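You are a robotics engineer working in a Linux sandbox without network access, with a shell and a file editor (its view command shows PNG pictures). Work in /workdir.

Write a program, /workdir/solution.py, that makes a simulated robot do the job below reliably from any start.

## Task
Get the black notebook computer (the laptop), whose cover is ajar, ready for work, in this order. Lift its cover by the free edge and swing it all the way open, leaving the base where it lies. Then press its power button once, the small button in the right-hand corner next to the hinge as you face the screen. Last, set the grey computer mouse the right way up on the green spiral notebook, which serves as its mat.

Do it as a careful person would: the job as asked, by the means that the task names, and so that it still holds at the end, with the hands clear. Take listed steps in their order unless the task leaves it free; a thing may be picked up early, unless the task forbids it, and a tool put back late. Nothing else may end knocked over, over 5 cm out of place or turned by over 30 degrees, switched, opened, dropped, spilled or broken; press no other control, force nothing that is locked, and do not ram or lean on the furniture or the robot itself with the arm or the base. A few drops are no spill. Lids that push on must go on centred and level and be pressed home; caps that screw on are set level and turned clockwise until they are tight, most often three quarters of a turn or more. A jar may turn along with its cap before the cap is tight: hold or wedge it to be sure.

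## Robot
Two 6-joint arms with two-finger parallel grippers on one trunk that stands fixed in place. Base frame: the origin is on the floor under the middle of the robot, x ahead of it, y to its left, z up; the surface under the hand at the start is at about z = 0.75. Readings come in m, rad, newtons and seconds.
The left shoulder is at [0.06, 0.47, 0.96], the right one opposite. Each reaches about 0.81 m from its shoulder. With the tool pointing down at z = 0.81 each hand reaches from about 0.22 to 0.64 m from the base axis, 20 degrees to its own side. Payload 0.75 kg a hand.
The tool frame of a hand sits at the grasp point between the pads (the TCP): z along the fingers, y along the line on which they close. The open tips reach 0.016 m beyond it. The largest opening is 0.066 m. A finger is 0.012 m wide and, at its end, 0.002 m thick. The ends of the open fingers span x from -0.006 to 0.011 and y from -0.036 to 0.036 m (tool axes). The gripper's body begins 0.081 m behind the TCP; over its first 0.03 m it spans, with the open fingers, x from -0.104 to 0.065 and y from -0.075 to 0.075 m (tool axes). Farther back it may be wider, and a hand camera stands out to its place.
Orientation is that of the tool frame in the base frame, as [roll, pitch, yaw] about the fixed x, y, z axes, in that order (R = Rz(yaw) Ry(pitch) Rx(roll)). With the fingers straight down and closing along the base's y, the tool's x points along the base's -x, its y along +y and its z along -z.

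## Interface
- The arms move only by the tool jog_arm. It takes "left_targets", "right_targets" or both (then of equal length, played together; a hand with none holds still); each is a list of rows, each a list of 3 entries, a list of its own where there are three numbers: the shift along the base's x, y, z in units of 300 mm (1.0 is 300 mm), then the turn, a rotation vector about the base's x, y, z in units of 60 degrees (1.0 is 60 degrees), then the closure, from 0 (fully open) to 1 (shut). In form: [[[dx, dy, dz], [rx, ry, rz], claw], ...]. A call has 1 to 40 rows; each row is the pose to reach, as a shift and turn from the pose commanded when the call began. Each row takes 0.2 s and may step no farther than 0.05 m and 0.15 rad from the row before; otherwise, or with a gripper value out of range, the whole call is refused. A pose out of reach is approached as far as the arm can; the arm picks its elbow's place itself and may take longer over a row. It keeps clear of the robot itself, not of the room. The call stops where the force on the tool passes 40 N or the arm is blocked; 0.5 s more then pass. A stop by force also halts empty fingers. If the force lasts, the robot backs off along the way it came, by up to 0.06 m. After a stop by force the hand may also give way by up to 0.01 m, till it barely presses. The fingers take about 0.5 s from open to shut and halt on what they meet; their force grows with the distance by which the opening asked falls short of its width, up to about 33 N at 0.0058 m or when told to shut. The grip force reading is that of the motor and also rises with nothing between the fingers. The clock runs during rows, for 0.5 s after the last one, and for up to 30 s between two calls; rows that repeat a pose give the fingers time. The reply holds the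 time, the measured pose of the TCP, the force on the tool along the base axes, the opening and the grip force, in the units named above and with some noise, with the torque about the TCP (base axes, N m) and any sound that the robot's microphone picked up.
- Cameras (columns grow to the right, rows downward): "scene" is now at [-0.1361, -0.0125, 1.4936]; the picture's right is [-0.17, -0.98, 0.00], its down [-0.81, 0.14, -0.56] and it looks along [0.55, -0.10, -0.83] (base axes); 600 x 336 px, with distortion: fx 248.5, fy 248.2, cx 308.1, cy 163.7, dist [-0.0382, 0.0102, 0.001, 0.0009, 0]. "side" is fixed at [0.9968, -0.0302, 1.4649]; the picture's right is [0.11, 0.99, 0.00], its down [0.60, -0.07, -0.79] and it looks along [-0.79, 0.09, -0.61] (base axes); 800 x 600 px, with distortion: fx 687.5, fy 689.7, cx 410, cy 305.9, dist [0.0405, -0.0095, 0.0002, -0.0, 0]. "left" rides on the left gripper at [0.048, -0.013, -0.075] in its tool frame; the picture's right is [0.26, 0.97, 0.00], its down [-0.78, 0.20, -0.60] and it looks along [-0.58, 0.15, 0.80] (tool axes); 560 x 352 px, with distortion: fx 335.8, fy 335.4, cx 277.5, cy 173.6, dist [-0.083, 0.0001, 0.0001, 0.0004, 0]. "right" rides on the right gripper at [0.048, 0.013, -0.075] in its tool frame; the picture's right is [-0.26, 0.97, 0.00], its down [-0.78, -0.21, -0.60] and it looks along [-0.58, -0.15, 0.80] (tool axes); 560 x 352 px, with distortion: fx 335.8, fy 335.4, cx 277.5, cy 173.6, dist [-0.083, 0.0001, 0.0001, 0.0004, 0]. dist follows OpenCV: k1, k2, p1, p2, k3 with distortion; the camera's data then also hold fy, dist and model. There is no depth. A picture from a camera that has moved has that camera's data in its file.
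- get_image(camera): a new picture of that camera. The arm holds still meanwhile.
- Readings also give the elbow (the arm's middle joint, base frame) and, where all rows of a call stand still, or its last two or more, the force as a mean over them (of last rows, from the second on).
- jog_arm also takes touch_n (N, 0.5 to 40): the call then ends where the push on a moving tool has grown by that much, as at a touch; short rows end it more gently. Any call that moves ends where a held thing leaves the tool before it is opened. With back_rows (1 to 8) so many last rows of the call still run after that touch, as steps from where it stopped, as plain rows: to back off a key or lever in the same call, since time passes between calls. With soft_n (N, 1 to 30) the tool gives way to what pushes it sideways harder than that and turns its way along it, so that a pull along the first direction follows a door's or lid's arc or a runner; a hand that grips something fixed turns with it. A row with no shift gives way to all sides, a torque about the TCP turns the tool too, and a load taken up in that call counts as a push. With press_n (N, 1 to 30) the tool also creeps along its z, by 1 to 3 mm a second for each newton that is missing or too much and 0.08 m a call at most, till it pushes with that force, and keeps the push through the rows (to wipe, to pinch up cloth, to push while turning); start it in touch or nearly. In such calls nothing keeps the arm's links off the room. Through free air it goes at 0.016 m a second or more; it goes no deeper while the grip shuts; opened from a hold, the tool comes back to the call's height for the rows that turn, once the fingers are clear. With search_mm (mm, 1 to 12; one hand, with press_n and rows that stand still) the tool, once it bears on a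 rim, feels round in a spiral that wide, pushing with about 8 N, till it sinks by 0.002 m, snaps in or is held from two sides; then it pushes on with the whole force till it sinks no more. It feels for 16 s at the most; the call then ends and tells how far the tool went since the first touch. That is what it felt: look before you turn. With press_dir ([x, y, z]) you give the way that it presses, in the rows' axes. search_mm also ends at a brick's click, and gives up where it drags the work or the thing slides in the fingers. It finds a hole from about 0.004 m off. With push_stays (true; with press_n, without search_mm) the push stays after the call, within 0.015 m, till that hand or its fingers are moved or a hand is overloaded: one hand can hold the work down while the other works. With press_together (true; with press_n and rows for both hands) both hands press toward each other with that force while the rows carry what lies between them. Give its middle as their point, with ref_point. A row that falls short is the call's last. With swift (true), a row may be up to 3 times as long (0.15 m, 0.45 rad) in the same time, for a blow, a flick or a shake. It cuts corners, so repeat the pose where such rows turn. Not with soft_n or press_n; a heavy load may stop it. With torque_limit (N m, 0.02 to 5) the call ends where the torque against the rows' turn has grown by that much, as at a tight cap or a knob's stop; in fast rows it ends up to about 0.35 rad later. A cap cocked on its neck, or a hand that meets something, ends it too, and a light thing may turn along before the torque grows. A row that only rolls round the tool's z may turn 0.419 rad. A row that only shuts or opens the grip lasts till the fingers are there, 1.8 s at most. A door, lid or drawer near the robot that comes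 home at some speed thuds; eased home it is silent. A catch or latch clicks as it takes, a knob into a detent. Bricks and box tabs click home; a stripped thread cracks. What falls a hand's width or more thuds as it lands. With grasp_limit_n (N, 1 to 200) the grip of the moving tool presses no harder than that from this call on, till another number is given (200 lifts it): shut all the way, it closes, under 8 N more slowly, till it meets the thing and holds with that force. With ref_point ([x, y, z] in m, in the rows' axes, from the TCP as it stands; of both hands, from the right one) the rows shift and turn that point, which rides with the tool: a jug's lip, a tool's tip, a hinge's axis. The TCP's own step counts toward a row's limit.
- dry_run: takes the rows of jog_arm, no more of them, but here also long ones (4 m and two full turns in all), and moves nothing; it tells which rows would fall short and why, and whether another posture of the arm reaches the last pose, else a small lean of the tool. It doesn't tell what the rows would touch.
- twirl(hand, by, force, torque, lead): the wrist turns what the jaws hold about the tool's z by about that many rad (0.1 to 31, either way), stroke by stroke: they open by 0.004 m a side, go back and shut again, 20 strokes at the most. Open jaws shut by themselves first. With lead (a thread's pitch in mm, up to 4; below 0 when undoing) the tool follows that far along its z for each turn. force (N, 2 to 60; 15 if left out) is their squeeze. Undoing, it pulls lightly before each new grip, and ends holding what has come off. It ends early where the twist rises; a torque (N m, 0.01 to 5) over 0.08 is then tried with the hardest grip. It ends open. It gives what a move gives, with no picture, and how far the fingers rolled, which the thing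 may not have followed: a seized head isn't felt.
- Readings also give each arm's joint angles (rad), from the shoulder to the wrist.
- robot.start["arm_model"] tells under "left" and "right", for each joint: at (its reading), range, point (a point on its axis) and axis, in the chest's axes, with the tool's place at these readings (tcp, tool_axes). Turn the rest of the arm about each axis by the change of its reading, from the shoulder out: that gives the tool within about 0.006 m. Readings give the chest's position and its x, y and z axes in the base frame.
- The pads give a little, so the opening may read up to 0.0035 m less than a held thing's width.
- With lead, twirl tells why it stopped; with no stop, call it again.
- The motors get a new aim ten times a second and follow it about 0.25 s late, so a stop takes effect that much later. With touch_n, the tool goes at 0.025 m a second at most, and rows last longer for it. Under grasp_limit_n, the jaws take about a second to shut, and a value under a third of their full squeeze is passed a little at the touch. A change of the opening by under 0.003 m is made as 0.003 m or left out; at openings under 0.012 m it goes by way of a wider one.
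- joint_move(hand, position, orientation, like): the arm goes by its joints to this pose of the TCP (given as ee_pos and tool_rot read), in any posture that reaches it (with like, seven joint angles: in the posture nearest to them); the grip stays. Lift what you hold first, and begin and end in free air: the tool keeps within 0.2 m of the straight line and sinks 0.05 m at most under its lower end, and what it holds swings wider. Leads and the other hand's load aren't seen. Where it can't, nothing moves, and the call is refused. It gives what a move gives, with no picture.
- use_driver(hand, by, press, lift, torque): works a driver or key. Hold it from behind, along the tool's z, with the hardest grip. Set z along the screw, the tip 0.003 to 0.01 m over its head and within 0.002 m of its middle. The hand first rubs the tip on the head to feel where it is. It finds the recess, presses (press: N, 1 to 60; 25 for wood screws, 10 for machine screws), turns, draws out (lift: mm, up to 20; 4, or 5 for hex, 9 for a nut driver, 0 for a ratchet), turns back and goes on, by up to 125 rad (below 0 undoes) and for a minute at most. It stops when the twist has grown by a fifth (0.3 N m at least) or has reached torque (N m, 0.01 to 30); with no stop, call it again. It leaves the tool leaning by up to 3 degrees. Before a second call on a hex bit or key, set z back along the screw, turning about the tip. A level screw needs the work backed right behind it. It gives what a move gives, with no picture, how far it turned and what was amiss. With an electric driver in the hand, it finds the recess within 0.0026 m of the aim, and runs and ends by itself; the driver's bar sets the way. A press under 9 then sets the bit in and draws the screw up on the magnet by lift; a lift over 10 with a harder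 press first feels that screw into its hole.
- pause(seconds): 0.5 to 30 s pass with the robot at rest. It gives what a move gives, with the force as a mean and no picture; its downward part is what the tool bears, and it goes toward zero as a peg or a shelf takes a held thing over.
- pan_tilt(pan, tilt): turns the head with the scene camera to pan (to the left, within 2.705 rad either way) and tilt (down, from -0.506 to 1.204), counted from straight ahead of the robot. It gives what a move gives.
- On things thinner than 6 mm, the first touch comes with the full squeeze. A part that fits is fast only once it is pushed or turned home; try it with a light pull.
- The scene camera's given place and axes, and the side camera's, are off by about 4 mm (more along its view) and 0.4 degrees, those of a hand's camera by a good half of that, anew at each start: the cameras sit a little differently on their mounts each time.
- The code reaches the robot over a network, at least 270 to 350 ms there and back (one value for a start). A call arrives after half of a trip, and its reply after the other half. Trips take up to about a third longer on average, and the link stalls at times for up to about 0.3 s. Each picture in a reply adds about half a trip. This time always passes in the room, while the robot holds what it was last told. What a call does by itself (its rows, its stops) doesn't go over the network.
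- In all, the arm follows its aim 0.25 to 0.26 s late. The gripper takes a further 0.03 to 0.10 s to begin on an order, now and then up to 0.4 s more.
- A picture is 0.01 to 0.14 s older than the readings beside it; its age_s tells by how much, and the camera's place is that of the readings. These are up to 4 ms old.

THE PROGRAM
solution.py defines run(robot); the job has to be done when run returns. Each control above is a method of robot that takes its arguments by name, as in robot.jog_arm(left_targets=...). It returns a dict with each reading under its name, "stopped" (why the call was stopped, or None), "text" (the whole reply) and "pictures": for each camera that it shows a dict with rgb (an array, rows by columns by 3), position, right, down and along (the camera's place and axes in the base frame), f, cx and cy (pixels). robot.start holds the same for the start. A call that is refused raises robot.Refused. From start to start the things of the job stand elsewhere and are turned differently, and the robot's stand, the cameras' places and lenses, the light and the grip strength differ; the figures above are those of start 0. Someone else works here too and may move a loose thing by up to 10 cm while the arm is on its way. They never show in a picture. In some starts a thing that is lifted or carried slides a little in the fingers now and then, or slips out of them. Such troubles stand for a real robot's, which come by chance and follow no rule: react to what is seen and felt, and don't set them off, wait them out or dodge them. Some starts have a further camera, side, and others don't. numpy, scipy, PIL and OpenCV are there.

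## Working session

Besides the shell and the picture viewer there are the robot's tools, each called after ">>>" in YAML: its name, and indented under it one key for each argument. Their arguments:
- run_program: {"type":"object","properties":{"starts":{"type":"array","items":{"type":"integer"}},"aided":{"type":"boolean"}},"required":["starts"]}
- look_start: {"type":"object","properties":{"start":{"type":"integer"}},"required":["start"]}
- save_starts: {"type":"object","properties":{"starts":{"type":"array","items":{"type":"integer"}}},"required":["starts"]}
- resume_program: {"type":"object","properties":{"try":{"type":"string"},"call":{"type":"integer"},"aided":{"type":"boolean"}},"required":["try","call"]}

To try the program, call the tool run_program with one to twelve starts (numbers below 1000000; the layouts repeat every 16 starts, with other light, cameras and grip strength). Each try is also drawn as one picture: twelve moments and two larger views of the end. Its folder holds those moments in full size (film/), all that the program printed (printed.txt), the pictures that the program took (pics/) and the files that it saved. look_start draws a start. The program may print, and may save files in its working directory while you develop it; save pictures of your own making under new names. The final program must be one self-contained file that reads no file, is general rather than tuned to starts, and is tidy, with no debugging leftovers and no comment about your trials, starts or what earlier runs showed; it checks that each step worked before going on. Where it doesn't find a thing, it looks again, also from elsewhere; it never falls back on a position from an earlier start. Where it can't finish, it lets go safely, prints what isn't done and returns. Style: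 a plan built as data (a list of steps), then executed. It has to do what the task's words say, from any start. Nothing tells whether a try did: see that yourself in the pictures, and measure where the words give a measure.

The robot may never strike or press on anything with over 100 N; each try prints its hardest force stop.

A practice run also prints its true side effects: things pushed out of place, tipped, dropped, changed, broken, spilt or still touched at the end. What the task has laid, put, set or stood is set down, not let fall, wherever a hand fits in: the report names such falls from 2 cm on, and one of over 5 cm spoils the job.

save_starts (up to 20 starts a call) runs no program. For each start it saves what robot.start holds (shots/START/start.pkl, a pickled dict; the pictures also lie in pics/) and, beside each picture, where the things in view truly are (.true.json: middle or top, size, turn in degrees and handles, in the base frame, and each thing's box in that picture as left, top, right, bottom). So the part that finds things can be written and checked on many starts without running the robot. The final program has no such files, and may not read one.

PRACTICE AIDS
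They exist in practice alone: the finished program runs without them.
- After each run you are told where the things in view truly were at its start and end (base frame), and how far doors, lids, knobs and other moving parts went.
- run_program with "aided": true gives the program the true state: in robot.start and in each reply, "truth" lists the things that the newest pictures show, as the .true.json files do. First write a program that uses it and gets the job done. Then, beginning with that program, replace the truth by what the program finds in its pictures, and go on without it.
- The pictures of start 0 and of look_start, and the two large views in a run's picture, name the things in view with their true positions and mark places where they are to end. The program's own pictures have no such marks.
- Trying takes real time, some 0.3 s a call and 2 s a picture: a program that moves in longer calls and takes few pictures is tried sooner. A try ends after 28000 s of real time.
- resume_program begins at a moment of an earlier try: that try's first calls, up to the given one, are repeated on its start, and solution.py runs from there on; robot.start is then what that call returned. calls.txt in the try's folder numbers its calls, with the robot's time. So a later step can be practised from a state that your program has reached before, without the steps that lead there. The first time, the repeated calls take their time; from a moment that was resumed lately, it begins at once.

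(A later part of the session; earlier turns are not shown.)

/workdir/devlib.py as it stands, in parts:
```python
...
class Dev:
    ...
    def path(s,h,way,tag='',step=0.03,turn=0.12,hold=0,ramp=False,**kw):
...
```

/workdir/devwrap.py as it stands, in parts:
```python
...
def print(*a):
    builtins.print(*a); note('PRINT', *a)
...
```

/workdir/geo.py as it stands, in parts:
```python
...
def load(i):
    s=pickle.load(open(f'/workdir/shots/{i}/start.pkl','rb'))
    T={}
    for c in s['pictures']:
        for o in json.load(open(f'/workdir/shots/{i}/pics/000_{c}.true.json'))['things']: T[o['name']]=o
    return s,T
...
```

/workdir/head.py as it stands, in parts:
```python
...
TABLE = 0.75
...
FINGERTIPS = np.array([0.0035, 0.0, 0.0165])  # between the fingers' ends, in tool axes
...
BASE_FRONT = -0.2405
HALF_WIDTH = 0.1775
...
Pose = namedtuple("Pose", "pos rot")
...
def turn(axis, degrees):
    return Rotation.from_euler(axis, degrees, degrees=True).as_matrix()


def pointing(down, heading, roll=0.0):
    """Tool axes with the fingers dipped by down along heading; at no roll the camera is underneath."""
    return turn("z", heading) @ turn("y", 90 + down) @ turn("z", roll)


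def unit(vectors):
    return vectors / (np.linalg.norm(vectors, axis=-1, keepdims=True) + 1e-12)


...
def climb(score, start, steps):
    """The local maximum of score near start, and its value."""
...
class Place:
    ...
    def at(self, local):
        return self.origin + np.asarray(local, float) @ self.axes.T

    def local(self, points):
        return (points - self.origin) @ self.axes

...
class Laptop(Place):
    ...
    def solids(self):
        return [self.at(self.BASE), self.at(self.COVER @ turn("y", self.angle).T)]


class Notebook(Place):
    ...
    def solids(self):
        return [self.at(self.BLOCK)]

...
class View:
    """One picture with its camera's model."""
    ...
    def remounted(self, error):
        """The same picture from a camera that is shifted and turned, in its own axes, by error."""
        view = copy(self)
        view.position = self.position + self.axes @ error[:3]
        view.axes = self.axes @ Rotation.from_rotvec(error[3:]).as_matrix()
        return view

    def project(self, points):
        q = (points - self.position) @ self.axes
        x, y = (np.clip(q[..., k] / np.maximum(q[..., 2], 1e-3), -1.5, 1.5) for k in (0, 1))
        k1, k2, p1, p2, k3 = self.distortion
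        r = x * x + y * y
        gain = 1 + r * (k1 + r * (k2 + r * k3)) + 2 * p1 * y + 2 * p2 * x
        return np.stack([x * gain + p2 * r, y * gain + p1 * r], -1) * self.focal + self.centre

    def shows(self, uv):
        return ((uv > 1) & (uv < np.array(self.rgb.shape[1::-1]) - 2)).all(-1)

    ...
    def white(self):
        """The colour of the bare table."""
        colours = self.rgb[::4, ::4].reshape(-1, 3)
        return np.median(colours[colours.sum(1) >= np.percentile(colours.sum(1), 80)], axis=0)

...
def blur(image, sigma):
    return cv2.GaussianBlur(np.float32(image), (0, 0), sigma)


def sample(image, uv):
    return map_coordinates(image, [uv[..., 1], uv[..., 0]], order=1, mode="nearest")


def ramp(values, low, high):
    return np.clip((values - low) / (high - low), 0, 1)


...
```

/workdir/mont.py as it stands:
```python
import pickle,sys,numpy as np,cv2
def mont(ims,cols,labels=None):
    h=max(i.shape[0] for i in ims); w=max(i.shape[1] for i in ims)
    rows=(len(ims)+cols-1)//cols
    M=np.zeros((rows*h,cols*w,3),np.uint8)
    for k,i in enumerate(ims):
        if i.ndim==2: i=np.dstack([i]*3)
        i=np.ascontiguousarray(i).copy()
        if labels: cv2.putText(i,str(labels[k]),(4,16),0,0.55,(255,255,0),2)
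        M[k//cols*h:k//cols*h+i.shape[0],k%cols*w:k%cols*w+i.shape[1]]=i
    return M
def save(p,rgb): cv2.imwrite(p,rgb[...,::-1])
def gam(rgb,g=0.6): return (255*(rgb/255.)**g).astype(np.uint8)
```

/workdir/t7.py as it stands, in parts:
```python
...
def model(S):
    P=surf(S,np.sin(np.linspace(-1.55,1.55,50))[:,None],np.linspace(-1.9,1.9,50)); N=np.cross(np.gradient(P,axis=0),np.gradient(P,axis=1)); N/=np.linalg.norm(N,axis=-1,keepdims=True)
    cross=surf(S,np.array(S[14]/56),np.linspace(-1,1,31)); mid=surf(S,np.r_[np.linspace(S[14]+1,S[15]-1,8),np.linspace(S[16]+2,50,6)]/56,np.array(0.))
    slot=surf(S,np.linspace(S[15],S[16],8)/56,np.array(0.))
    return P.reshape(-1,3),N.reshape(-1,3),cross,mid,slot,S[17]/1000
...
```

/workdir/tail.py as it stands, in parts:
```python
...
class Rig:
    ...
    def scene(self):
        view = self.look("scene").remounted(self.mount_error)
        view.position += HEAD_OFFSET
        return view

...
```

>>> run_program:
  starts: [1001,9,166,125]
  aided: true

```text
start 1001: the program ran to its end; ended at 56 s after 33 calls; force stops 0; side effects: none; picture: runs/035_start1001/film.png
truly, at the start (base frame, m): laptop lid middle [0.382, -0.08, 0.813], turned to 20.0 degrees (shut 0.0, open 105.0); computer mouse middle [0.283, 0.224, 0.769], turned 7.0 degrees; notebook middle [0.44, 0.203, 0.756], turned 90.0 degrees; laptop middle [0.375, -0.08, 0.76], turned 90.0 degrees
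truly, at the end (base frame, m): laptop lid middle [0.382, -0.08, 0.813], turned to 20.0 degrees (shut 0.0, open 105.0); computer mouse middle [0.283, 0.224, 0.769], turned 7.0 degrees; notebook middle [0.44, 0.203, 0.756], turned 90.0 degrees; Left key middle [0.527, 0.467, 0.772], slid to -0.0 (shut 0.0, open 0.004); Down key middle [0.526, 0.448, 0.772], slid to -0.0 (shut 0.0, open 0.004); Right key middle [0.526, 0.43, 0.772], slid to -0.0 (shut 0.0, open 0.004); right Ctrl key middle [0.527, 0.493, 0.772], slid to -0.0 (shut 0.0, open 0.004); Menu key middle [0.528, 0.516, 0.772], slid to -0.0 (shut 0.0, open 0.004); number pad 0 key middle [0.525, 0.397, 0.772], slid to -0.0 (shut 0.0, open 0.004); Fn key middle [0.529, 0.539, 0.772], slid to -0.0 (shut 0.0, open 0.004); number pad dot key middle [0.524, 0.369, 0.772], slid to -0.0 (shut 0.0, open 0.004); right Alt key middle [0.529, 0.563, 0.772], slid to -0.0 (shut 0.0, open 0.004); right Shift key middle [0.547, 0.506, 0.772], slid to -0.0 (shut 0.0, open 0.004); number pad Enter key middle [0.533, 0.35, 0.772], slid to -0.0 (shut 0.0, open 0.004); Enter key middle [0.565, 0.501, 0.772], slid to -0.0 (shut 0.0, open 0.004); bottle cap middle [0.59, -0.74, 0.966], turned -90.0 degrees
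truly, parts that move: laptop lid turns from 0 (shut) to 105 (open) degrees: 20 at the start, 20 to 20 on the way, 20 at the end; Down key slides from 0 (shut) to 4 (open) mm: -0 at the start, -0 to -0 on the way, -0 at the end; Left key slides from 0 (shut) to 4 (open) mm: -0 at the start, -0 to -0 on the way, -0 at the end; Right key slides from 0 (shut) to 4 (open) mm: -0 at the start, -0 to -0 on the way, -0 at the end; right Ctrl key slides from 0 (shut) to 4 (open) mm: -0 at the start, -0 to -0 on the way, -0 at the end; Menu key slides from 0 (shut) to 4 (open) mm: -0 at the start, -0 to -0 on the way, -0 at the end; number pad 0 key slides from 0 (shut) to 4 (open) mm: -0 at the start, -0 to -0 on the way, -0 at the end; Fn key slides from 0 (shut) to 4 (open) mm: -0 at the start, -0 to -0 on the way, -0 at the end
joint_move was refused (it found no way there; nothing moved)

start 9: the program ran to its end; ended at 54 s after 33 calls; force stops 0; side effects: none; picture: runs/035_start9/film.png
truly, at the start (base frame, m): laptop lid middle [0.382, -0.08, 0.813], turned to 19.9 degrees (shut 0.0, open 105.0); computer mouse middle [0.283, 0.224, 0.769], turned 7.0 degrees; notebook middle [0.44, 0.203, 0.756], turned 90.0 degrees; laptop middle [0.375, -0.08, 0.76], turned 90.0 degrees
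truly, at the end (base frame, m): laptop lid middle [0.382, -0.08, 0.813], turned to 19.9 degrees (shut 0.0, open 105.0); computer mouse middle [0.283, 0.224, 0.769], turned 7.0 degrees; notebook middle [0.44, 0.203, 0.756], turned 90.0 degrees; Left key middle [0.527, 0.467, 0.772], slid to -0.0 (shut 0.0, open 0.004); Down key middle [0.526, 0.448, 0.772], slid to -0.0 (shut 0.0, open 0.004); Right key middle [0.526, 0.43, 0.772], slid to -0.0 (shut 0.0, open 0.004); right Ctrl key middle [0.527, 0.493, 0.772], slid to -0.0 (shut 0.0, open 0.004); Menu key middle [0.528, 0.516, 0.772], slid to -0.0 (shut 0.0, open 0.004); number pad 0 key middle [0.525, 0.397, 0.772], slid to -0.0 (shut 0.0, open 0.004); Fn key middle [0.529, 0.54, 0.772], slid to -0.0 (shut 0.0, open 0.004); number pad dot key middle [0.524, 0.369, 0.772], slid to -0.0 (shut 0.0, open 0.004); right Alt key middle [0.529, 0.563, 0.772], slid to -0.0 (shut 0.0, open 0.004); right Shift key middle [0.546, 0.506, 0.772], slid to -0.0 (shut 0.0, open 0.004); number pad 1 key middle [0.544, 0.406, 0.772], slid to -0.0 (shut 0.0, open 0.004); number pad 2 key middle [0.543, 0.387, 0.772], slid to -0.0 (shut 0.0, open 0.004); number pad Enter key middle [0.533, 0.35, 0.772], slid to -0.0 (shut 0.0, open 0.004)
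truly, parts that move: laptop lid turns from 0 (shut) to 105 (open) degrees: 19.9 at the start, 19.9 to 19.9 on the way, 19.9 at the end; Down key slides from 0 (shut) to 4 (open) mm: -0 at the start, -0 to -0 on the way, -0 at the end; Left key slides from 0 (shut) to 4 (open) mm: -0 at the start, -0 to -0 on the way, -0 at the end; Right key slides from 0 (shut) to 4 (open) mm: -0 at the start, -0 to -0 on the way, -0 at the end; right Ctrl key slides from 0 (shut) to 4 (open) mm: -0 at the start, -0 to -0 on the way, -0 at the end; Menu key slides from 0 (shut) to 4 (open) mm: -0 at the start, -0 to -0 on the way, -0 at the end; number pad 0 key slides from 0 (shut) to 4 (open) mm: -0 at the start, -0 to -0 on the way, -0 at the end; Fn key slides from 0 (shut) to 4 (open) mm: -0 at the start, -0 to -0 on the way, -0 at the end
joint_move was refused (it found no way there; nothing moved)

start 166: the program ran to its end; ended at 55 s after 33 calls; force stops 0; side effects: none; picture: runs/035_start166/film.png
truly, at the start (base frame, m): laptop lid middle [0.382, -0.08, 0.813], turned to 20.0 degrees (shut 0.0, open 105.0); computer mouse middle [0.279, 0.207, 0.769], turned 0.0 degrees; notebook middle [0.445, 0.22, 0.756], turned -90.0 degrees; laptop middle [0.375, -0.08, 0.76], turned 90.0 degrees
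truly, at the end (base frame, m): laptop lid middle [0.382, -0.08, 0.813], turned to 20.0 degrees (shut 0.0, open 105.0); computer mouse middle [0.279, 0.207, 0.769], turned 0.0 degrees; notebook middle [0.445, 0.22, 0.756], turned -90.0 degrees; Left key middle [0.527, 0.467, 0.772], slid to -0.0 (shut 0.0, open 0.004); Down key middle [0.526, 0.448, 0.772], slid to -0.0 (shut 0.0, open 0.004); right Ctrl key middle [0.527, 0.493, 0.772], slid to -0.0 (shut 0.0, open 0.004); Right key middle [0.526, 0.43, 0.772], slid to -0.0 (shut 0.0, open 0.004); Menu key middle [0.528, 0.516, 0.772], slid to -0.0 (shut 0.0, open 0.004); number pad 0 key middle [0.525, 0.397, 0.772], slid to -0.0 (shut 0.0, open 0.004); Fn key middle [0.529, 0.539, 0.772], slid to -0.0 (shut 0.0, open 0.004); right Alt key middle [0.529, 0.563, 0.772], slid to -0.0 (shut 0.0, open 0.004); right Shift key middle [0.547, 0.506, 0.772], slid to -0.0 (shut 0.0, open 0.004); number pad Enter key middle [0.533, 0.35, 0.772], slid to -0.0 (shut 0.0, open 0.004); Enter key middle [0.565, 0.501, 0.772], slid to -0.0 (shut 0.0, open 0.004); bottle cap middle [0.59, -0.74, 0.966], turned -90.0 degrees; Space key middle [0.531, 0.633, 0.772], slid to -0.0 (shut 0.0, open 0.004)
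truly, parts that move: laptop lid turns from 0 (shut) to 105 (open) degrees: 20 at the start, 20 to 20 on the way, 20 at the end; Left key slides from 0 (shut) to 4 (open) mm: -0 at the start, -0 to -0 on the way, -0 at the end; Down key slides from 0 (shut) to 4 (open) mm: -0 at the start, -0 to -0 on the way, -0 at the end; right Ctrl key slides from 0 (shut) to 4 (open) mm: -0 at the start, -0 to -0 on the way, -0 at the end; Right key slides from 0 (shut) to 4 (open) mm: -0 at the start, -0 to -0 on the way, -0 at the end; Menu key slides from 0 (shut) to 4 (open) mm: -0 at the start, -0 to -0 on the way, -0 at the end; number pad 0 key slides from 0 (shut) to 4 (open) mm: -0 at the start, -0 to -0 on the way, -0 at the end; Fn key slides from 0 (shut) to 4 (open) mm: -0 at the start, -0 to -0 on the way, -0 at the end
joint_move was refused (it found no way there; nothing moved)

start 125: the program ran to its end; ended at 56 s after 33 calls; force stops 0; side effects: none; picture: runs/035_start125/film.png
truly, at the start (base frame, m): laptop lid middle [0.332, -0.13, 0.813], turned to 20.0 degrees (shut 0.0, open 105.0); computer mouse middle [0.245, 0.15, 0.769], turned 0.0 degrees; notebook middle [0.41, 0.169, 0.756], turned 98.0 degrees; laptop middle [0.325, -0.13, 0.76], turned 90.0 degrees
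truly, at the end (base frame, m): laptop lid middle [0.332, -0.13, 0.813], turned to 20.0 degrees (shut 0.0, open 105.0); computer mouse middle [0.245, 0.15, 0.769], turned 0.0 degrees; notebook middle [0.41, 0.169, 0.756], turned 98.0 degrees; Menu key middle [0.478, 0.466, 0.772], slid to -0.0 (shut 0.0, open 0.004); right Ctrl key middle [0.477, 0.443, 0.772], slid to -0.0 (shut 0.0, open 0.004); Fn key middle [0.479, 0.49, 0.772], slid to -0.0 (shut 0.0, open 0.004); Left key middle [0.477, 0.417, 0.772], slid to -0.0 (shut 0.0, open 0.004); right Alt key middle [0.479, 0.513, 0.772], slid to -0.0 (shut 0.0, open 0.004); Down key middle [0.476, 0.398, 0.772], slid to -0.0 (shut 0.0, open 0.004); Right key middle [0.476, 0.38, 0.772], slid to -0.0 (shut 0.0, open 0.004); right Shift key middle [0.496, 0.456, 0.772], slid to -0.0 (shut 0.0, open 0.004); slash key middle [0.497, 0.491, 0.772], slid to -0.0 (shut 0.0, open 0.004); dot key middle [0.498, 0.51, 0.772], slid to -0.0 (shut 0.0, open 0.004); Up key middle [0.495, 0.398, 0.772], slid to -0.0 (shut 0.0, open 0.004); comma key middle [0.498, 0.529, 0.772], slid to -0.0 (shut 0.0, open 0.004); number pad 0 key middle [0.475, 0.347, 0.772], slid to -0.0 (shut 0.0, open 0.004)
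truly, parts that move: laptop lid turns from 0 (shut) to 105 (open) degrees: 20 at the start, 20 to 20 on the way, 20 at the end; Menu key slides from 0 (shut) to 4 (open) mm: -0 at the start, -0 to -0 on the way, -0 at the end; right Ctrl key slides from 0 (shut) to 4 (open) mm: -0 at the start, -0 to -0 on the way, -0 at the end; Fn key slides from 0 (shut) to 4 (open) mm: -0 at the start, -0 to -0 on the way, -0 at the end; Left key slides from 0 (shut) to 4 (open) mm: -0 at the start, -0 to -0 on the way, -0 at the end; right Alt key slides from 0 (shut) to 4 (open) mm: -0 at the start, -0 to -0 on the way, -0 at the end; Down key slides from 0 (shut) to 4 (open) mm: -0 at the start, -0 to -0 on the way, -0 at the end; Right key slides from 0 (shut) to 4 (open) mm: -0 at the start, -0 to -0 on the way, -0 at the end
joint_move was refused (it found no way there; nothing moved)
```

```bash
cd /workdir && cat > ov.py <<'E'
from head import *
from mont import *
import pickle,sys
def draw(v,t,im=None,cols=[(0,255,0),(255,0,0)]):
    im=np.ascontiguousarray(gam(v.rgb.astype(np.uint8),0.6)) if im is None else im
    for s,col in zip(t.solids(),cols):
        for a in range(8):
            for b in (1,2,4):
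                if a&b==0:
                    P=np.linspace(s[a],s[a|b],40); q=(P-v.position)@v.axes
                    for p,qq in zip(v.project(P),q):
                        if qq[2]>0.02 and abs(qq[0]/qq[2])<1.2 and abs(qq[1]/qq[2])<1.2: cv2.circle(im,tuple(np.int32(p)),1,col,-1)
    return im
def hand_pics(run):
    L=pickle.load(open(f'runs/{run}/log.pkl','rb')); out=[]; rd={}
    for i,(n,r) in enumerate(L):
        rd.update(r)
        for o in r.get('truth') or []:
            if o['name']=='laptop lid': lid=o
        for c in ('left','right'):
            if n in('get_image','start') and c in r['pictures']:
                out.append((i,c,View(r['pictures'][c]),Laptop(lid['pivot'][0],lid['pivot'][1],-np.degrees(lid['axis'][0]),lid['now']),dict(rd)))
    return out
if __name__=='__main__':
    ims=[];lab=[]
    for run in sys.argv[1].split(','):
        for i,c,v,t,rd in hand_pics(run):
            ims.append(cv2.resize(draw(v,t),None,fx=.65,fy=.65,interpolation=cv2.INTER_AREA));lab.append(f'{run[9:]} {i} {c}')
    save('tmp/a.png',mont(ims,5,lab))
E
python3 ov.py 035_start1001,035_start9; cut -c1-100 runs/035_start1001/out.txt | tail -16
```

```text
   #10 mount 4 [-0.2 0.2 -0.2 -0.4 -0.8 -0.7] 0.9
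   #11 laptop [494.1 -76.8 -0.1 20.3] 0.289 ERR [1.1 3.2 -0.1 0.3]
   #11 PRINT joint_move was refused (it found no way there; nothing moved)
12 l go [236 132 1082] e [1 2 -0] 1 lag [-1 -2 0] F [-0 -2 8] w 66 | lid 20.0 [0 0 0] -0.0
14 l go [236 131 983] e [1 1 2] 1 lag [-1 -1 -2] F [-1 -4 7] w 66 | lid 20.0 [0 0 0] -0.0
16 l go [235 -67 1023] e [0 3 -9] 1 lag [-0 -3 9] F [0 19 -4] w 66 | lid 20.0 [0 0 0] -0.0
18 l go [236 -69 950] e [1 1 -2] 1 lag [-1 -1 2] F [1 -5 5] w 66 | lid 20.0 [0 0 0] -0.0
20 l reach [233 -70 1003] e [-1 -1 -28] 3 lag [0 0 30] F [0 3 -8] w 66 | lid 20.0 [0 0 0] -0.0
21 l reach [234 -71 1031] e [-0 -2 -1] 0 lag [1 2 31] F [0 3 -9] w 66 | lid 20.0 [0 0 0] -0.0
22 l withdraw [304 470 1075] e [4 -0 -5] 1 lag [-4 0 5] F [12 -1 6] w 66 | lid 20.0 [0 0 0] -0.0
23 r go [344 -130 1014] e [-0 -4 -6] 1 lag [0 4 6] F [-13 -15 -7] w 66 | lid 20.0 [0 0 0] -0.0
25 r go [342 -234 997] e [1 -0 -11] 2 lag [-1 0 11] F [11 10 3] w 66 | lid 20.0 [0 0 0] -0.0
27 r go [235 -148 1026] e [1 -2 -16] 3 lag [-1 2 16] F [1 -1 -8] w 66 | lid 20.0 [0 0 0] -0.0
29 r withdraw [303 -469 1075] e [3 1 -5] 1 lag [-3 -1 5] F [12 1 5] w 66 | lid 20.0 [0 0 0] -0.0
30 r go [313 -334 893] e [0 -0 0] 1 lag [-0 0 -0] F [5 -0 5] w 66 | lid 20.0 [0 0 0] -0.0
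32 r withdraw [301 -470 1070] e [1 0 -10] 2 lag [-1 -0 10] F [0 -0 -8] w 66 | lid 20.0 [0 0 0] -0.0
```

View /workdir/tmp/a.png

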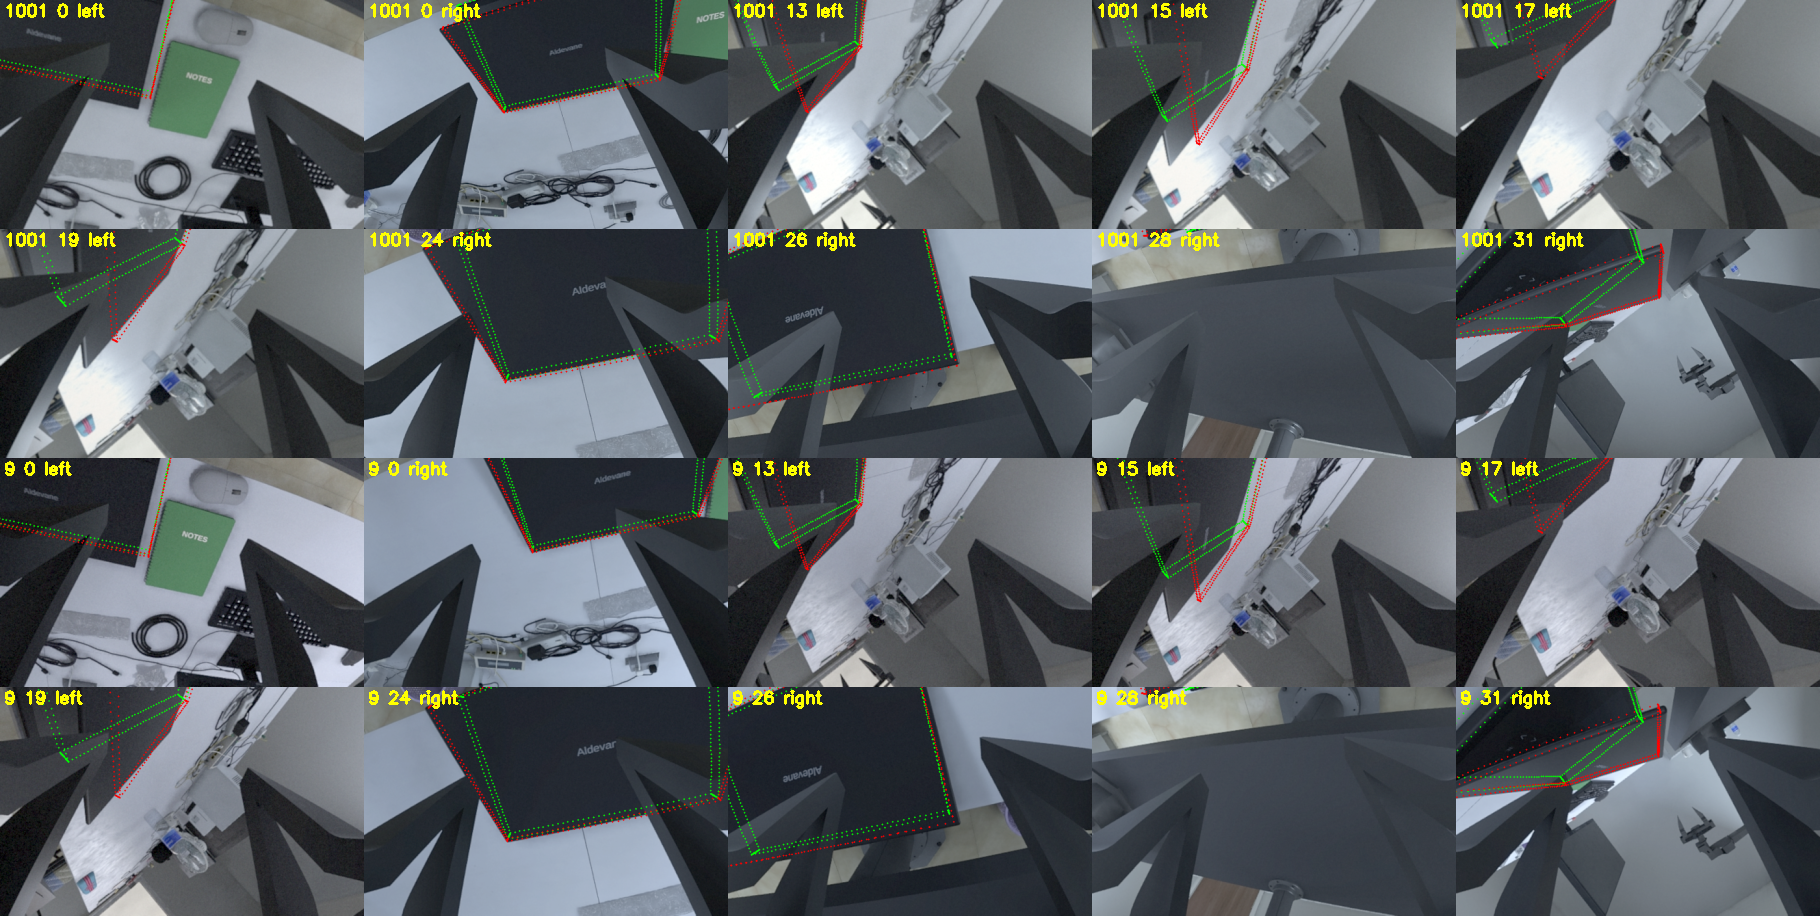

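```bash
cd /workdir && cat > t22.py <<'E'
from ov import *
import time
np.set_printoptions(precision=1,suppress=True,linewidth=200)
def chain(model,chest,q):
    R,p=np.eye(3),np.zeros(3)
    Rs=Rotation.from_rotvec(np.array(model['axis'])*(q-model['at'])[:,None]).as_matrix()
    for pt,r in zip(np.array(model['point'])+chest,Rs):
        p=p+R@(pt-r@pt); R=R@r
    return R,p
def misplace(rd,c,e):
    q=np.array(rd[c+'_joint angles']); m=rd['arm_model'][c]; ch=np.array(rd['chest position'])
    R0,p0=chain(m,ch,q); R1,p1=chain(m,ch,q+np.radians(np.insert(e,2,0)))
    R=R1@R0.T
    return R,p1-R@p0
def corrected(v,R,p):
    w=copy(v); w.position=R@v.position+p; w.axes=R@v.axes; return w
def hand(rd,c): return Pose(np.array(rd[c+'_ee_pos']),Rotation.from_euler('xyz',rd[c+'_tool_rot']).as_matrix())
def finger_mask(v,h):
    m=np.ones(v.rgb.shape[:2],np.float32)
    for s in(-1,1):
        P=np.array([[x,s*y,z] for z,xs,ys in((0.02,(-0.004,0.012),(0.03,0.039)),(-0.04,(-0.02,0.028),(0.028,0.07))) for x in xs for y in ys])
        cv2.fillConvexPoly(m,cv2.convexHull(np.int32(v.project(P@h.rot.T+h.pos))),0)
    return m
def outline(t):
    c=np.array([[-0.239,-HALF_WIDTH,0.002],[0.001,-HALF_WIDTH,0.002],[0.001,HALF_WIDTH,0.002],[-0.239,HALF_WIDTH,0.002]])
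    c=t.at(c@turn('y',t.angle).T)
    return np.array([np.linspace(c[k],c[(k+1)%4],60) for k in range(4)])
def scorer(P,sig):
    data=[]
    for i,c,v,t,rd in P:
        m=finger_mask(v,hand(rd,c)); light=ramp(v.rgb[...,0]/v.white()[0],0.18,0.75)
        data.append((blur(light*m,sig)/(blur(m,sig)+1e-3),m,outline(t)))
    def f(e):
        s=0
        for (i,c,v,t,rd),(im,m,E) in zip(P,data):
            w=corrected(v,*misplace(rd,c,e)); uv=w.project(E); d=np.gradient(uv,axis=1); n=unit(d[...,::-1]*[-1,1])*sig
            s+=((sample(im,uv+n)-sample(im,uv-n))*sample(m,uv)*w.shows(uv)*np.linalg.norm(d,axis=-1)).sum()
        return s-1.0*((e/2.5)**2).sum()
    return f
def fit(P):
    e=np.zeros(6)
    for sig in (30,12,5,2):
        f=scorer(P,sig)
        for _ in range(2): e,s=climb(f,e,[sig/10]*6)
    return e,s
if __name__=='__main__':
    ims=[];lab=[]
    for run in sys.argv[1].split(','):
        P=[p for p in hand_pics(run) if p[1]==sys.argv[2]]
        t0=time.time(); e,s=fit(P); print(run,e,round(s),round(time.time()-t0,1))
        for i,c,v,t,rd in P:
            R,p=misplace(rd,c,e); h=hand(rd,c); print('   ',i,(R@h.pos+p-h.pos)*1000,Rotation.from_matrix(R).as_rotvec(degrees=True))
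            im=draw(corrected(v,R,p),t); im[finger_mask(v,h)==0,2]=160
            ims.append(cv2.resize(im,None,fx=.65,fy=.65,interpolation=cv2.INTER_AREA));lab.append(f'{run[9:]} {i} {c}')
    save('tmp/a.png',mont(ims,5,lab))
E
python3 t22.py 035_start1001,035_start9,035_start166,035_start125 left
```

```text
035_start1001 [-1.8 -0.3 -0.4  3.8  3.4  1.4] 486 3.0
    0 [-5.6 10.3  5. ] [0.5 4.5 2. ]
    13 [ 8.6 17.1 -5.6] [-0.2  3.7  6.2]
    15 [14.2 17.9 -0.2] [-1.   1.8  7.4]
    17 [15.2 17.3 -4.2] [-0.1  3.5  6.3]
    19 [18.5 17.8 -1.4] [-0.5  2.5  7.1]
035_start9 [-2.2 -0.2 -0.5  3.9  3.5  1.3] 513 3.0
    0 [-3.7 11.6  5.1] [0.5 4.6 2.3]
    13 [11.  18.4 -5.6] [-0.2  3.7  6.7]
    15 [16.8 19.2 -0.1] [-0.9  1.8  8. ]
    17 [19.1 18.7 -4.4] [-0.1  3.5  6.9]
    19 [22.2 19.2 -1.7] [-0.5  2.6  7.6]
035_start166 [ 0.2  0.5 -0.8 -1.6  1.3  1.7] 430 2.9
    0 [2.6 3.2 0.7] [ 1.6 -0.9  1.9]
    13 [ 3.4 -0.8  5.6] [-0.7 -1.1  1.4]
    15 [ 3.  -3.5  6.1] [-1.1 -1.3  0.8]
    17 [ 2.5 -0.6  4.1] [-0.8 -1.1  1.4]
    19 [ 2.3 -1.9  4.4] [-1.  -1.3  1.1]
035_start125 [-1.1 -0.2  1.   3.4 -2.8  1.1] 562 3.1
    0 [ 2.2 -7.6 -3. ] [-3.3  1.8  1. ]
    13 [ -2.5   0.2 -13.2] [-1.2  4.4  0.3]
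    15 [ -1.4   5.7 -14.2] [-0.6  4.7  1.5]
    17 [  1.4  -0.9 -12.1] [-1.3  4.3  0.2]
    19 [  1.8   2.1 -13. ] [-1.1  4.6  0.8]
```

View /workdir/tmp/a.png

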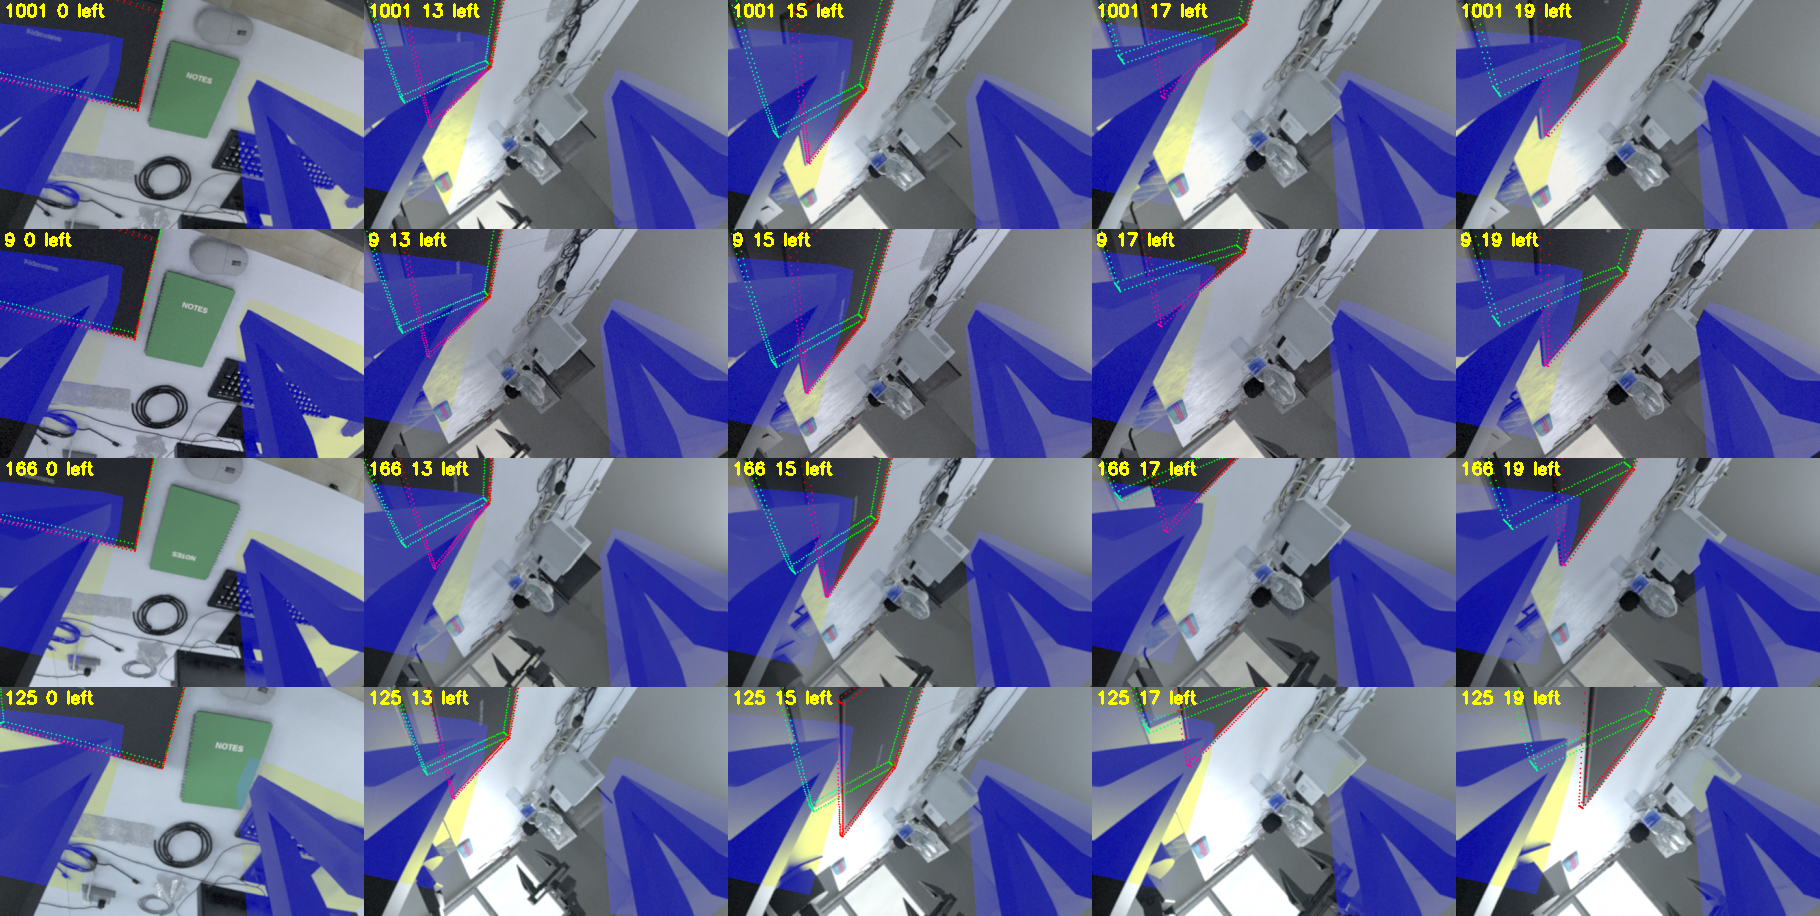

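```bash
cd /workdir && python3 t22.py 035_start1001,035_start9,035_start166,035_start125 right | grep -v "^    2[46]" ; cat > t23.py <<'E'
# covariance analysis of look poses
from t22 import *
L=pickle.load(open('runs/030_start166/log.pkl','rb')); RD=dict(L[0][1]); CH=np.array(RD['chest position'])
def fk(c,q):
    m=RD['arm_model'][c]; R,p=chain(m,CH,q); return Pose(R@(m['tcp']+CH)+p,R@np.array(m['tool_axes']).T)
def ik(c,goal,like):
    rg=np.delete(np.array(RD['arm_model'][c]['range']),2,0)
    def f(v):
        P=fk(c,np.insert(v,2,0)); return np.r_[P.pos-goal.pos,0.2*Rotation.from_matrix(P.rot@goal.rot.T).as_rotvec()]
    r=least_squares(f,np.clip(np.delete(like,2),rg[:,0]+.11,rg[:,1]-.11),bounds=(rg[:,0]+.1,rg[:,1]-.1))
    return np.insert(r.x,2,0) if r.cost<1e-8 else None
V0={c:View(RD['pictures'][c]) for c in('left','right')}; H0={c:hand(RD,c) for c in V0}
def tight(v,h):
    m=np.ones(v.rgb.shape[:2],np.float32)
    F=np.array([(0.005,0.033,0),(-0.005,0.033,0),(-0.016,0.033,-0.06),(0.022,0.055,-0.06),(0.022,0.033,-0.06)])
    for s in(-1,1): cv2.fillConvexPoly(m,cv2.convexHull(np.int32(v.project((F*[1,s,1]+FINGERTIPS)@h.rot.T+h.pos))),0)
    return cv2.erode(m,np.ones((25,25)))
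MASK={c:tight(V0[c],H0[c]) for c in V0}
def cam(c,P):
    R=P.rot@H0[c].rot.T; return corrected(V0[c],R,P.pos-R@H0[c].pos)
SIG=np.r_[1,0.7,0.7,2.5,2.5,2.5, .0023,.0023,.005,np.radians([.25]*3), .002,.002,0.3,0.4]
def info(c,q,t):
    def uv(x,own=np.zeros(6)):
        w=cam(c,fk(c,q+np.radians(np.insert(x[:6]+own,2,0)))).remounted(x[6:12]); tt=Laptop(*(np.r_[t.origin[:2],t.yaw,t.angle]+x[12:]))
        return w.project(outline(tt)),w
    u0,w=uv(np.zeros(16)); d=np.gradient(u0,axis=1); n=unit(d[...,::-1]*[-1,1]); E=outline(t)
    hit=w.position+(E-w.position)*((TABLE-w.position[2])/(E-w.position)[...,2:]); loc=t.local(hit)
    ok=(sample(MASK[c],u0)>.5)&w.shows(u0)&(hit[...,0]>t.origin[0]-0.26)&(hit[...,0]<0.62)&~((loc[...,0]<-0.003)&(loc[...,0]>BASE_FRONT-.01)&(abs(loc[...,1])<HALF_WIDTH-.002))&((E-w.position)@w.axes[:,2]>0.05)
    wt=ok*np.sqrt(np.linalg.norm(d,axis=-1)/60)
    J=np.array([(((uv(SIG*np.eye(16)[k]*.01)[0]-u0)*n).sum(-1)*wt).ravel()*100 for k in range(16)]).T
    N=J[:,:6]/SIG[:6]*np.array([.15,.15,.15,.3,.3,.3])
    return J.T@J-J.T@N@np.linalg.inv(N.T@N+np.eye(6))@N.T@J,(ok*np.linalg.norm(d,axis=-1)).sum(1)
lines=open('runs/030_start166/out.txt').read().split('\n')
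def work(key,c,ks):
    ids=[int(l.split()[0]) for l in lines if key in l]; return [np.array(L[ids[k]][1][c+'_joint angles']) for k in ks]
WORK={'left':work(' l lift_cove','left',[0,-1])+work(' l swing_cov','left',[-1])+work(' l bear_down','left',[0]),'right':work(' r bear_down','right',[0,-1])+work(' r swing_cov','right',[0])}
def G(c,q):
    P=fk(c,q); g=np.zeros((6,16))
    for k in range(6):
        Q=fk(c,q+np.radians(np.insert(np.eye(6)[k]*SIG[k]*.01,2,0))); g[:,k]=np.r_[(Q.pos-P.pos)*1e5,Rotation.from_matrix(Q.rot@P.rot.T).as_rotvec(degrees=True)*100]
    g[0,12]=g[1,13]=-2; return g
GS={c:[G(c,q) for q in WORK[c]] for c in WORK}
def sd(c,I):
    C=np.linalg.inv(I+np.eye(16)); v=np.array([np.diag(g@C@g.T) for g in GS[c]]); return np.sqrt(v[:,:3].sum(1)),np.sqrt(v[:,3:].sum(1)).mean().round(1)
def aimed(c,t,down,heading,roll,dist,target):
    s=1 if c=='left' else -1
    rot=pointing(down,heading*s,roll*s); P=Pose(t.at(np.array(target)*[1,s,1])-rot@np.array([-0.58,0.15*s,0.8])*dist,rot)
    b=np.arctan2(-(P.pos[1]-0.47*s),P.pos[0]-0.06)
    return P,ik(c,P,np.array([b,0,0,1.9,0,1,b+np.radians((heading-roll)*s)]))
if __name__=='__main__':
    t=Laptop(0.494,-0.08,0,20); rng=np.random.default_rng(0)
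    for c in WORK:
        print(c,'prior',sd(c,np.zeros((16,16))))
        cands=[]
        for k in range(350):
            a=(int(rng.integers(10,26))*5,int(rng.integers(-12,5))*10,int(rng.integers(-2,3))*20,rng.choice([.2,.25,.3,.35]),[(0,HALF_WIDTH,0),(0,-HALF_WIDTH,0),(0,0,0)][rng.integers(3)])
            P,q=aimed(c,t,*a)
            if q is not None and P.pos[2]>0.92 and 0.2<P.pos[0]<0.52: cands.append((a,P,q,*info(c,q,t)))
        I=np.zeros((16,16)); print(len(cands))
        for n in range(4):
            b=min(cands,key=lambda x:sd(c,I+x[3])[0].mean()); I=I+b[3]; print('  ',b[0],b[1].pos*1000,b[2],b[4],sd(c,I))
    for c in WORK:
        P=[p for p in hand_pics('035_start166') if p[1]==c]
        print(c,'e19',sd(c,sum(info(c,np.array(p[4][c+'_joint angles']),t)[0] for p in P)))
E
python3 t23.py
```

```text
035_start1001 [-0.2 -0.6  0.7  0.4 -1.   0.2] 781 3.4
    0 [0.2 0.4 0.9] [ 1.  -0.1 -0.2]
    28 [ 0.1 -0.3  0.5] [ 0.9 -0.2 -0.6]
    31 [-0.1 -0.6 -0.9] [-0.6 -0.2 -1. ]
035_start9 [ 0.2  1.2 -1.   0.1 -0.1  1. ] 710 2.6
    0 [ 2.6  5.6 -3.4] [-0.1  0.2 -0.8]
    28 [ 2.   5.5 -1.7] [-0.1  0.5 -0.8]
    31 [ 4.3  0.4 -3.5] [-0.2  1.1 -0.4]
035_start166 [ 0.4  0.9 -1.1 -1.   0.9  1.4] 720 3.0
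    0 [ 1.   1.2 -0.6] [-1.  -0.5 -1.4]
    28 [ 1.4  1.8 -0.1] [-1.   0.  -0.6]
    31 [ 0.1  0.2 -0.9] [-0.3  1.5  1. ]
035_start125 [-0.4  0.7 -0.5 -0.4  0.7  2.1] 720 3.1
    0 [ 3.3 -2.1 -2.1] [-1.   0.2 -2.6]
    28 [ 2.9 -1.2 -1.6] [-1.   0.8 -2.2]
    31 [-0.  -1.9 -0.1] [-0.1  2.4 -0.7]
left prior (array([17.4, 17.8, 18.8, 14.2]), np.float64(4.6))
57
   (80, 0, -20, np.float64(0.35), (0, 0.1775, 0)) [ 275.2  -21.3 1017.7] [ 1.2  0.6  0.   0.8 -0.2  1.7  1.5] [  0.  206.1 179.1  59.5] (array([7.8, 7.3, 8.2, 5.2]), np.float64(1.1))
   (75, -110, -40, np.float64(0.25), (0, 0, 0)) [425.9  89.3 942.7] [ 0.7  0.6  0.   1.2  0.3  1.3 -0.6] [ 73.6 297.4  19.    0. ] (array([5.8, 5.2, 5.8, 3.7]), np.float64(0.9))
   (60, -70, -40, np.float64(0.3), (0, -0.1775, 0)) [ 284.6 -109.8  927.7] [1.2 0.6 0.  1.1 0.  0.8 0.7] [179.3  92.8   0.  118.8] (array([5.1, 4.4, 5. , 3.4]), np.float64(0.8))
   (105, -50, 0, np.float64(0.3), (0, 0.1775, 0)) [ 391.4  149.7 1048.9] [ 0.8  0.6  0.   0.7 -0.   2.1 -0.1] [ 68.  208.1  11.1  94.3] (array([4.5, 4. , 4.5, 3.2]), np.float64(0.7))
right prior (array([14.8, 15.3, 16.3]), np.float64(4.6))
103
   (100, -120, -40, np.float64(0.35), (0, 0, 0)) [ 381.8 -227.1 1068.9] [ 0.7  0.2  0.   1.3 -0.2  1.7 -0.7] [ 94.8 256.3 118.6  68.3] (array([7. , 6.7, 7.1]), np.float64(1.2))
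   (55, -10, -40, np.float64(0.35), (0, 0, 0)) [208.   42.9 931.5] [ 1.5  0.6  0.   1.3  2.5 -1.2 -0.9] [ 31.7 233.5  67.4  26.5] (array([4.7, 4.7, 5.1]), np.float64(0.9))
   (115, 40, 0, np.float64(0.2), (0, 0.1775, 0)) [ 484.5 -210.4  966. ] [0.4 0.7 0.  1.  0.4 1.7 1.1] [272.2 221.5   0.    0. ] (array([3.8, 3.8, 4.2]), np.float64(0.7))
   (65, -40, 40, np.float64(0.3), (0, 0, 0)) [ 353.4 -299.   921. ] [ 0.5 -0.2  0.   2.3  0.2  0.6 -1.1] [ 41.  239.4 120.9   0. ] (array([3.3, 3.2, 3.4]), np.float64(0.6))
left e19 (array([4.4, 4.5, 5.1, 3.5]), np.float64(0.8))
right e19 (array([3. , 3.1, 3.3]), np.float64(0.7))
```

```bash
cd /workdir && ls shots | wc -l && cat > t24.py <<'E'
from t22 import *
import glob,json,os
from multiprocessing import Pool
def job(a):
    lay,c=a; P=[]
    for d in glob.glob('shots/*'):
        s=os.path.basename(d)
        if not s.isdigit() or int(s)%16!=lay: continue
        rd=pickle.load(open(d+'/start.pkl','rb')); T=json.load(open(glob.glob(d+'/pics/*scene.true.json')[0]))
        T=T if isinstance(T,list) else [v for v in T.values() if isinstance(v,list)][0]
        lid=[o for o in T if o['name']=='laptop lid'][0]
        P.append((0,c,View(rd['pictures'][c]),Laptop(lid['pivot'][0],lid['pivot'][1],-np.degrees(lid['axis'][0]),lid['now']),rd))
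    out=[]
    for p in P[:3]:
        e,s=fit([p]); R,t=misplace(p[4],c,e); out.append(Rotation.from_matrix(R).as_rotvec(degrees=True))
    return lay,c,out
with Pool(8) as p: R=p.map(job,[(l,c) for l in range(16) for c in('left','right')])
for a,b in zip(R[::2],R[1::2]): print(a[0],'L',*a[2],'| R',*b[2])
E
python3 t24.py
```

```text
16
0 L [0.3 0.6 3.9] | R [ 1.3  2.2 -3. ]
1 L [-0.2 -0.1  0.9] | R [-4.4 -0.3 -1.8]
2 L [0.6 0.5 3.3] | R [ 1.4 -1.  -5.8]
3 L [-1.3  0.5  2.8] | R [ 0.2 -0.1 -0.7]
4 L [0.6 0.8 2.9] | R [-1.  -0.1 -0.5]
5 L [-0.2 -2.8 -2.6] | R [-1.1  0.4  0.7]
6 L [ 0.9 -0.4  1.9] | R [-0.7 -0.  -1.7]
7 L [ 0.1 -0.1 -2.4] | R [ 1.5  0.3 -1.9]
8 L [ 1.1 -0.  -3.6] | R [-0.6  2.5  0.3]
9 L [3.1 3.2 1.2] | R [ 0.2 -0.1 -0.4]
10 L [ 0.9 -0.4  1.5] | R [-0.3 -0.4 -1.3]
11 L [ 1.1 -0.2 -0.2] | R [-1.   1.3 -3.7]
12 L [0.5 0.6 1.5] | R [0.6 0.3 4. ]
13 L [-1.9  1.   1.7] | R [-0.8  0.8 -1.8]
14 L [ 1.5  2.1 -4.6] | R [0.7 2.2 2.5]
15 L [ 0.3  1.3 -0.9] | R [-1.9 -0.7  0.7]
```

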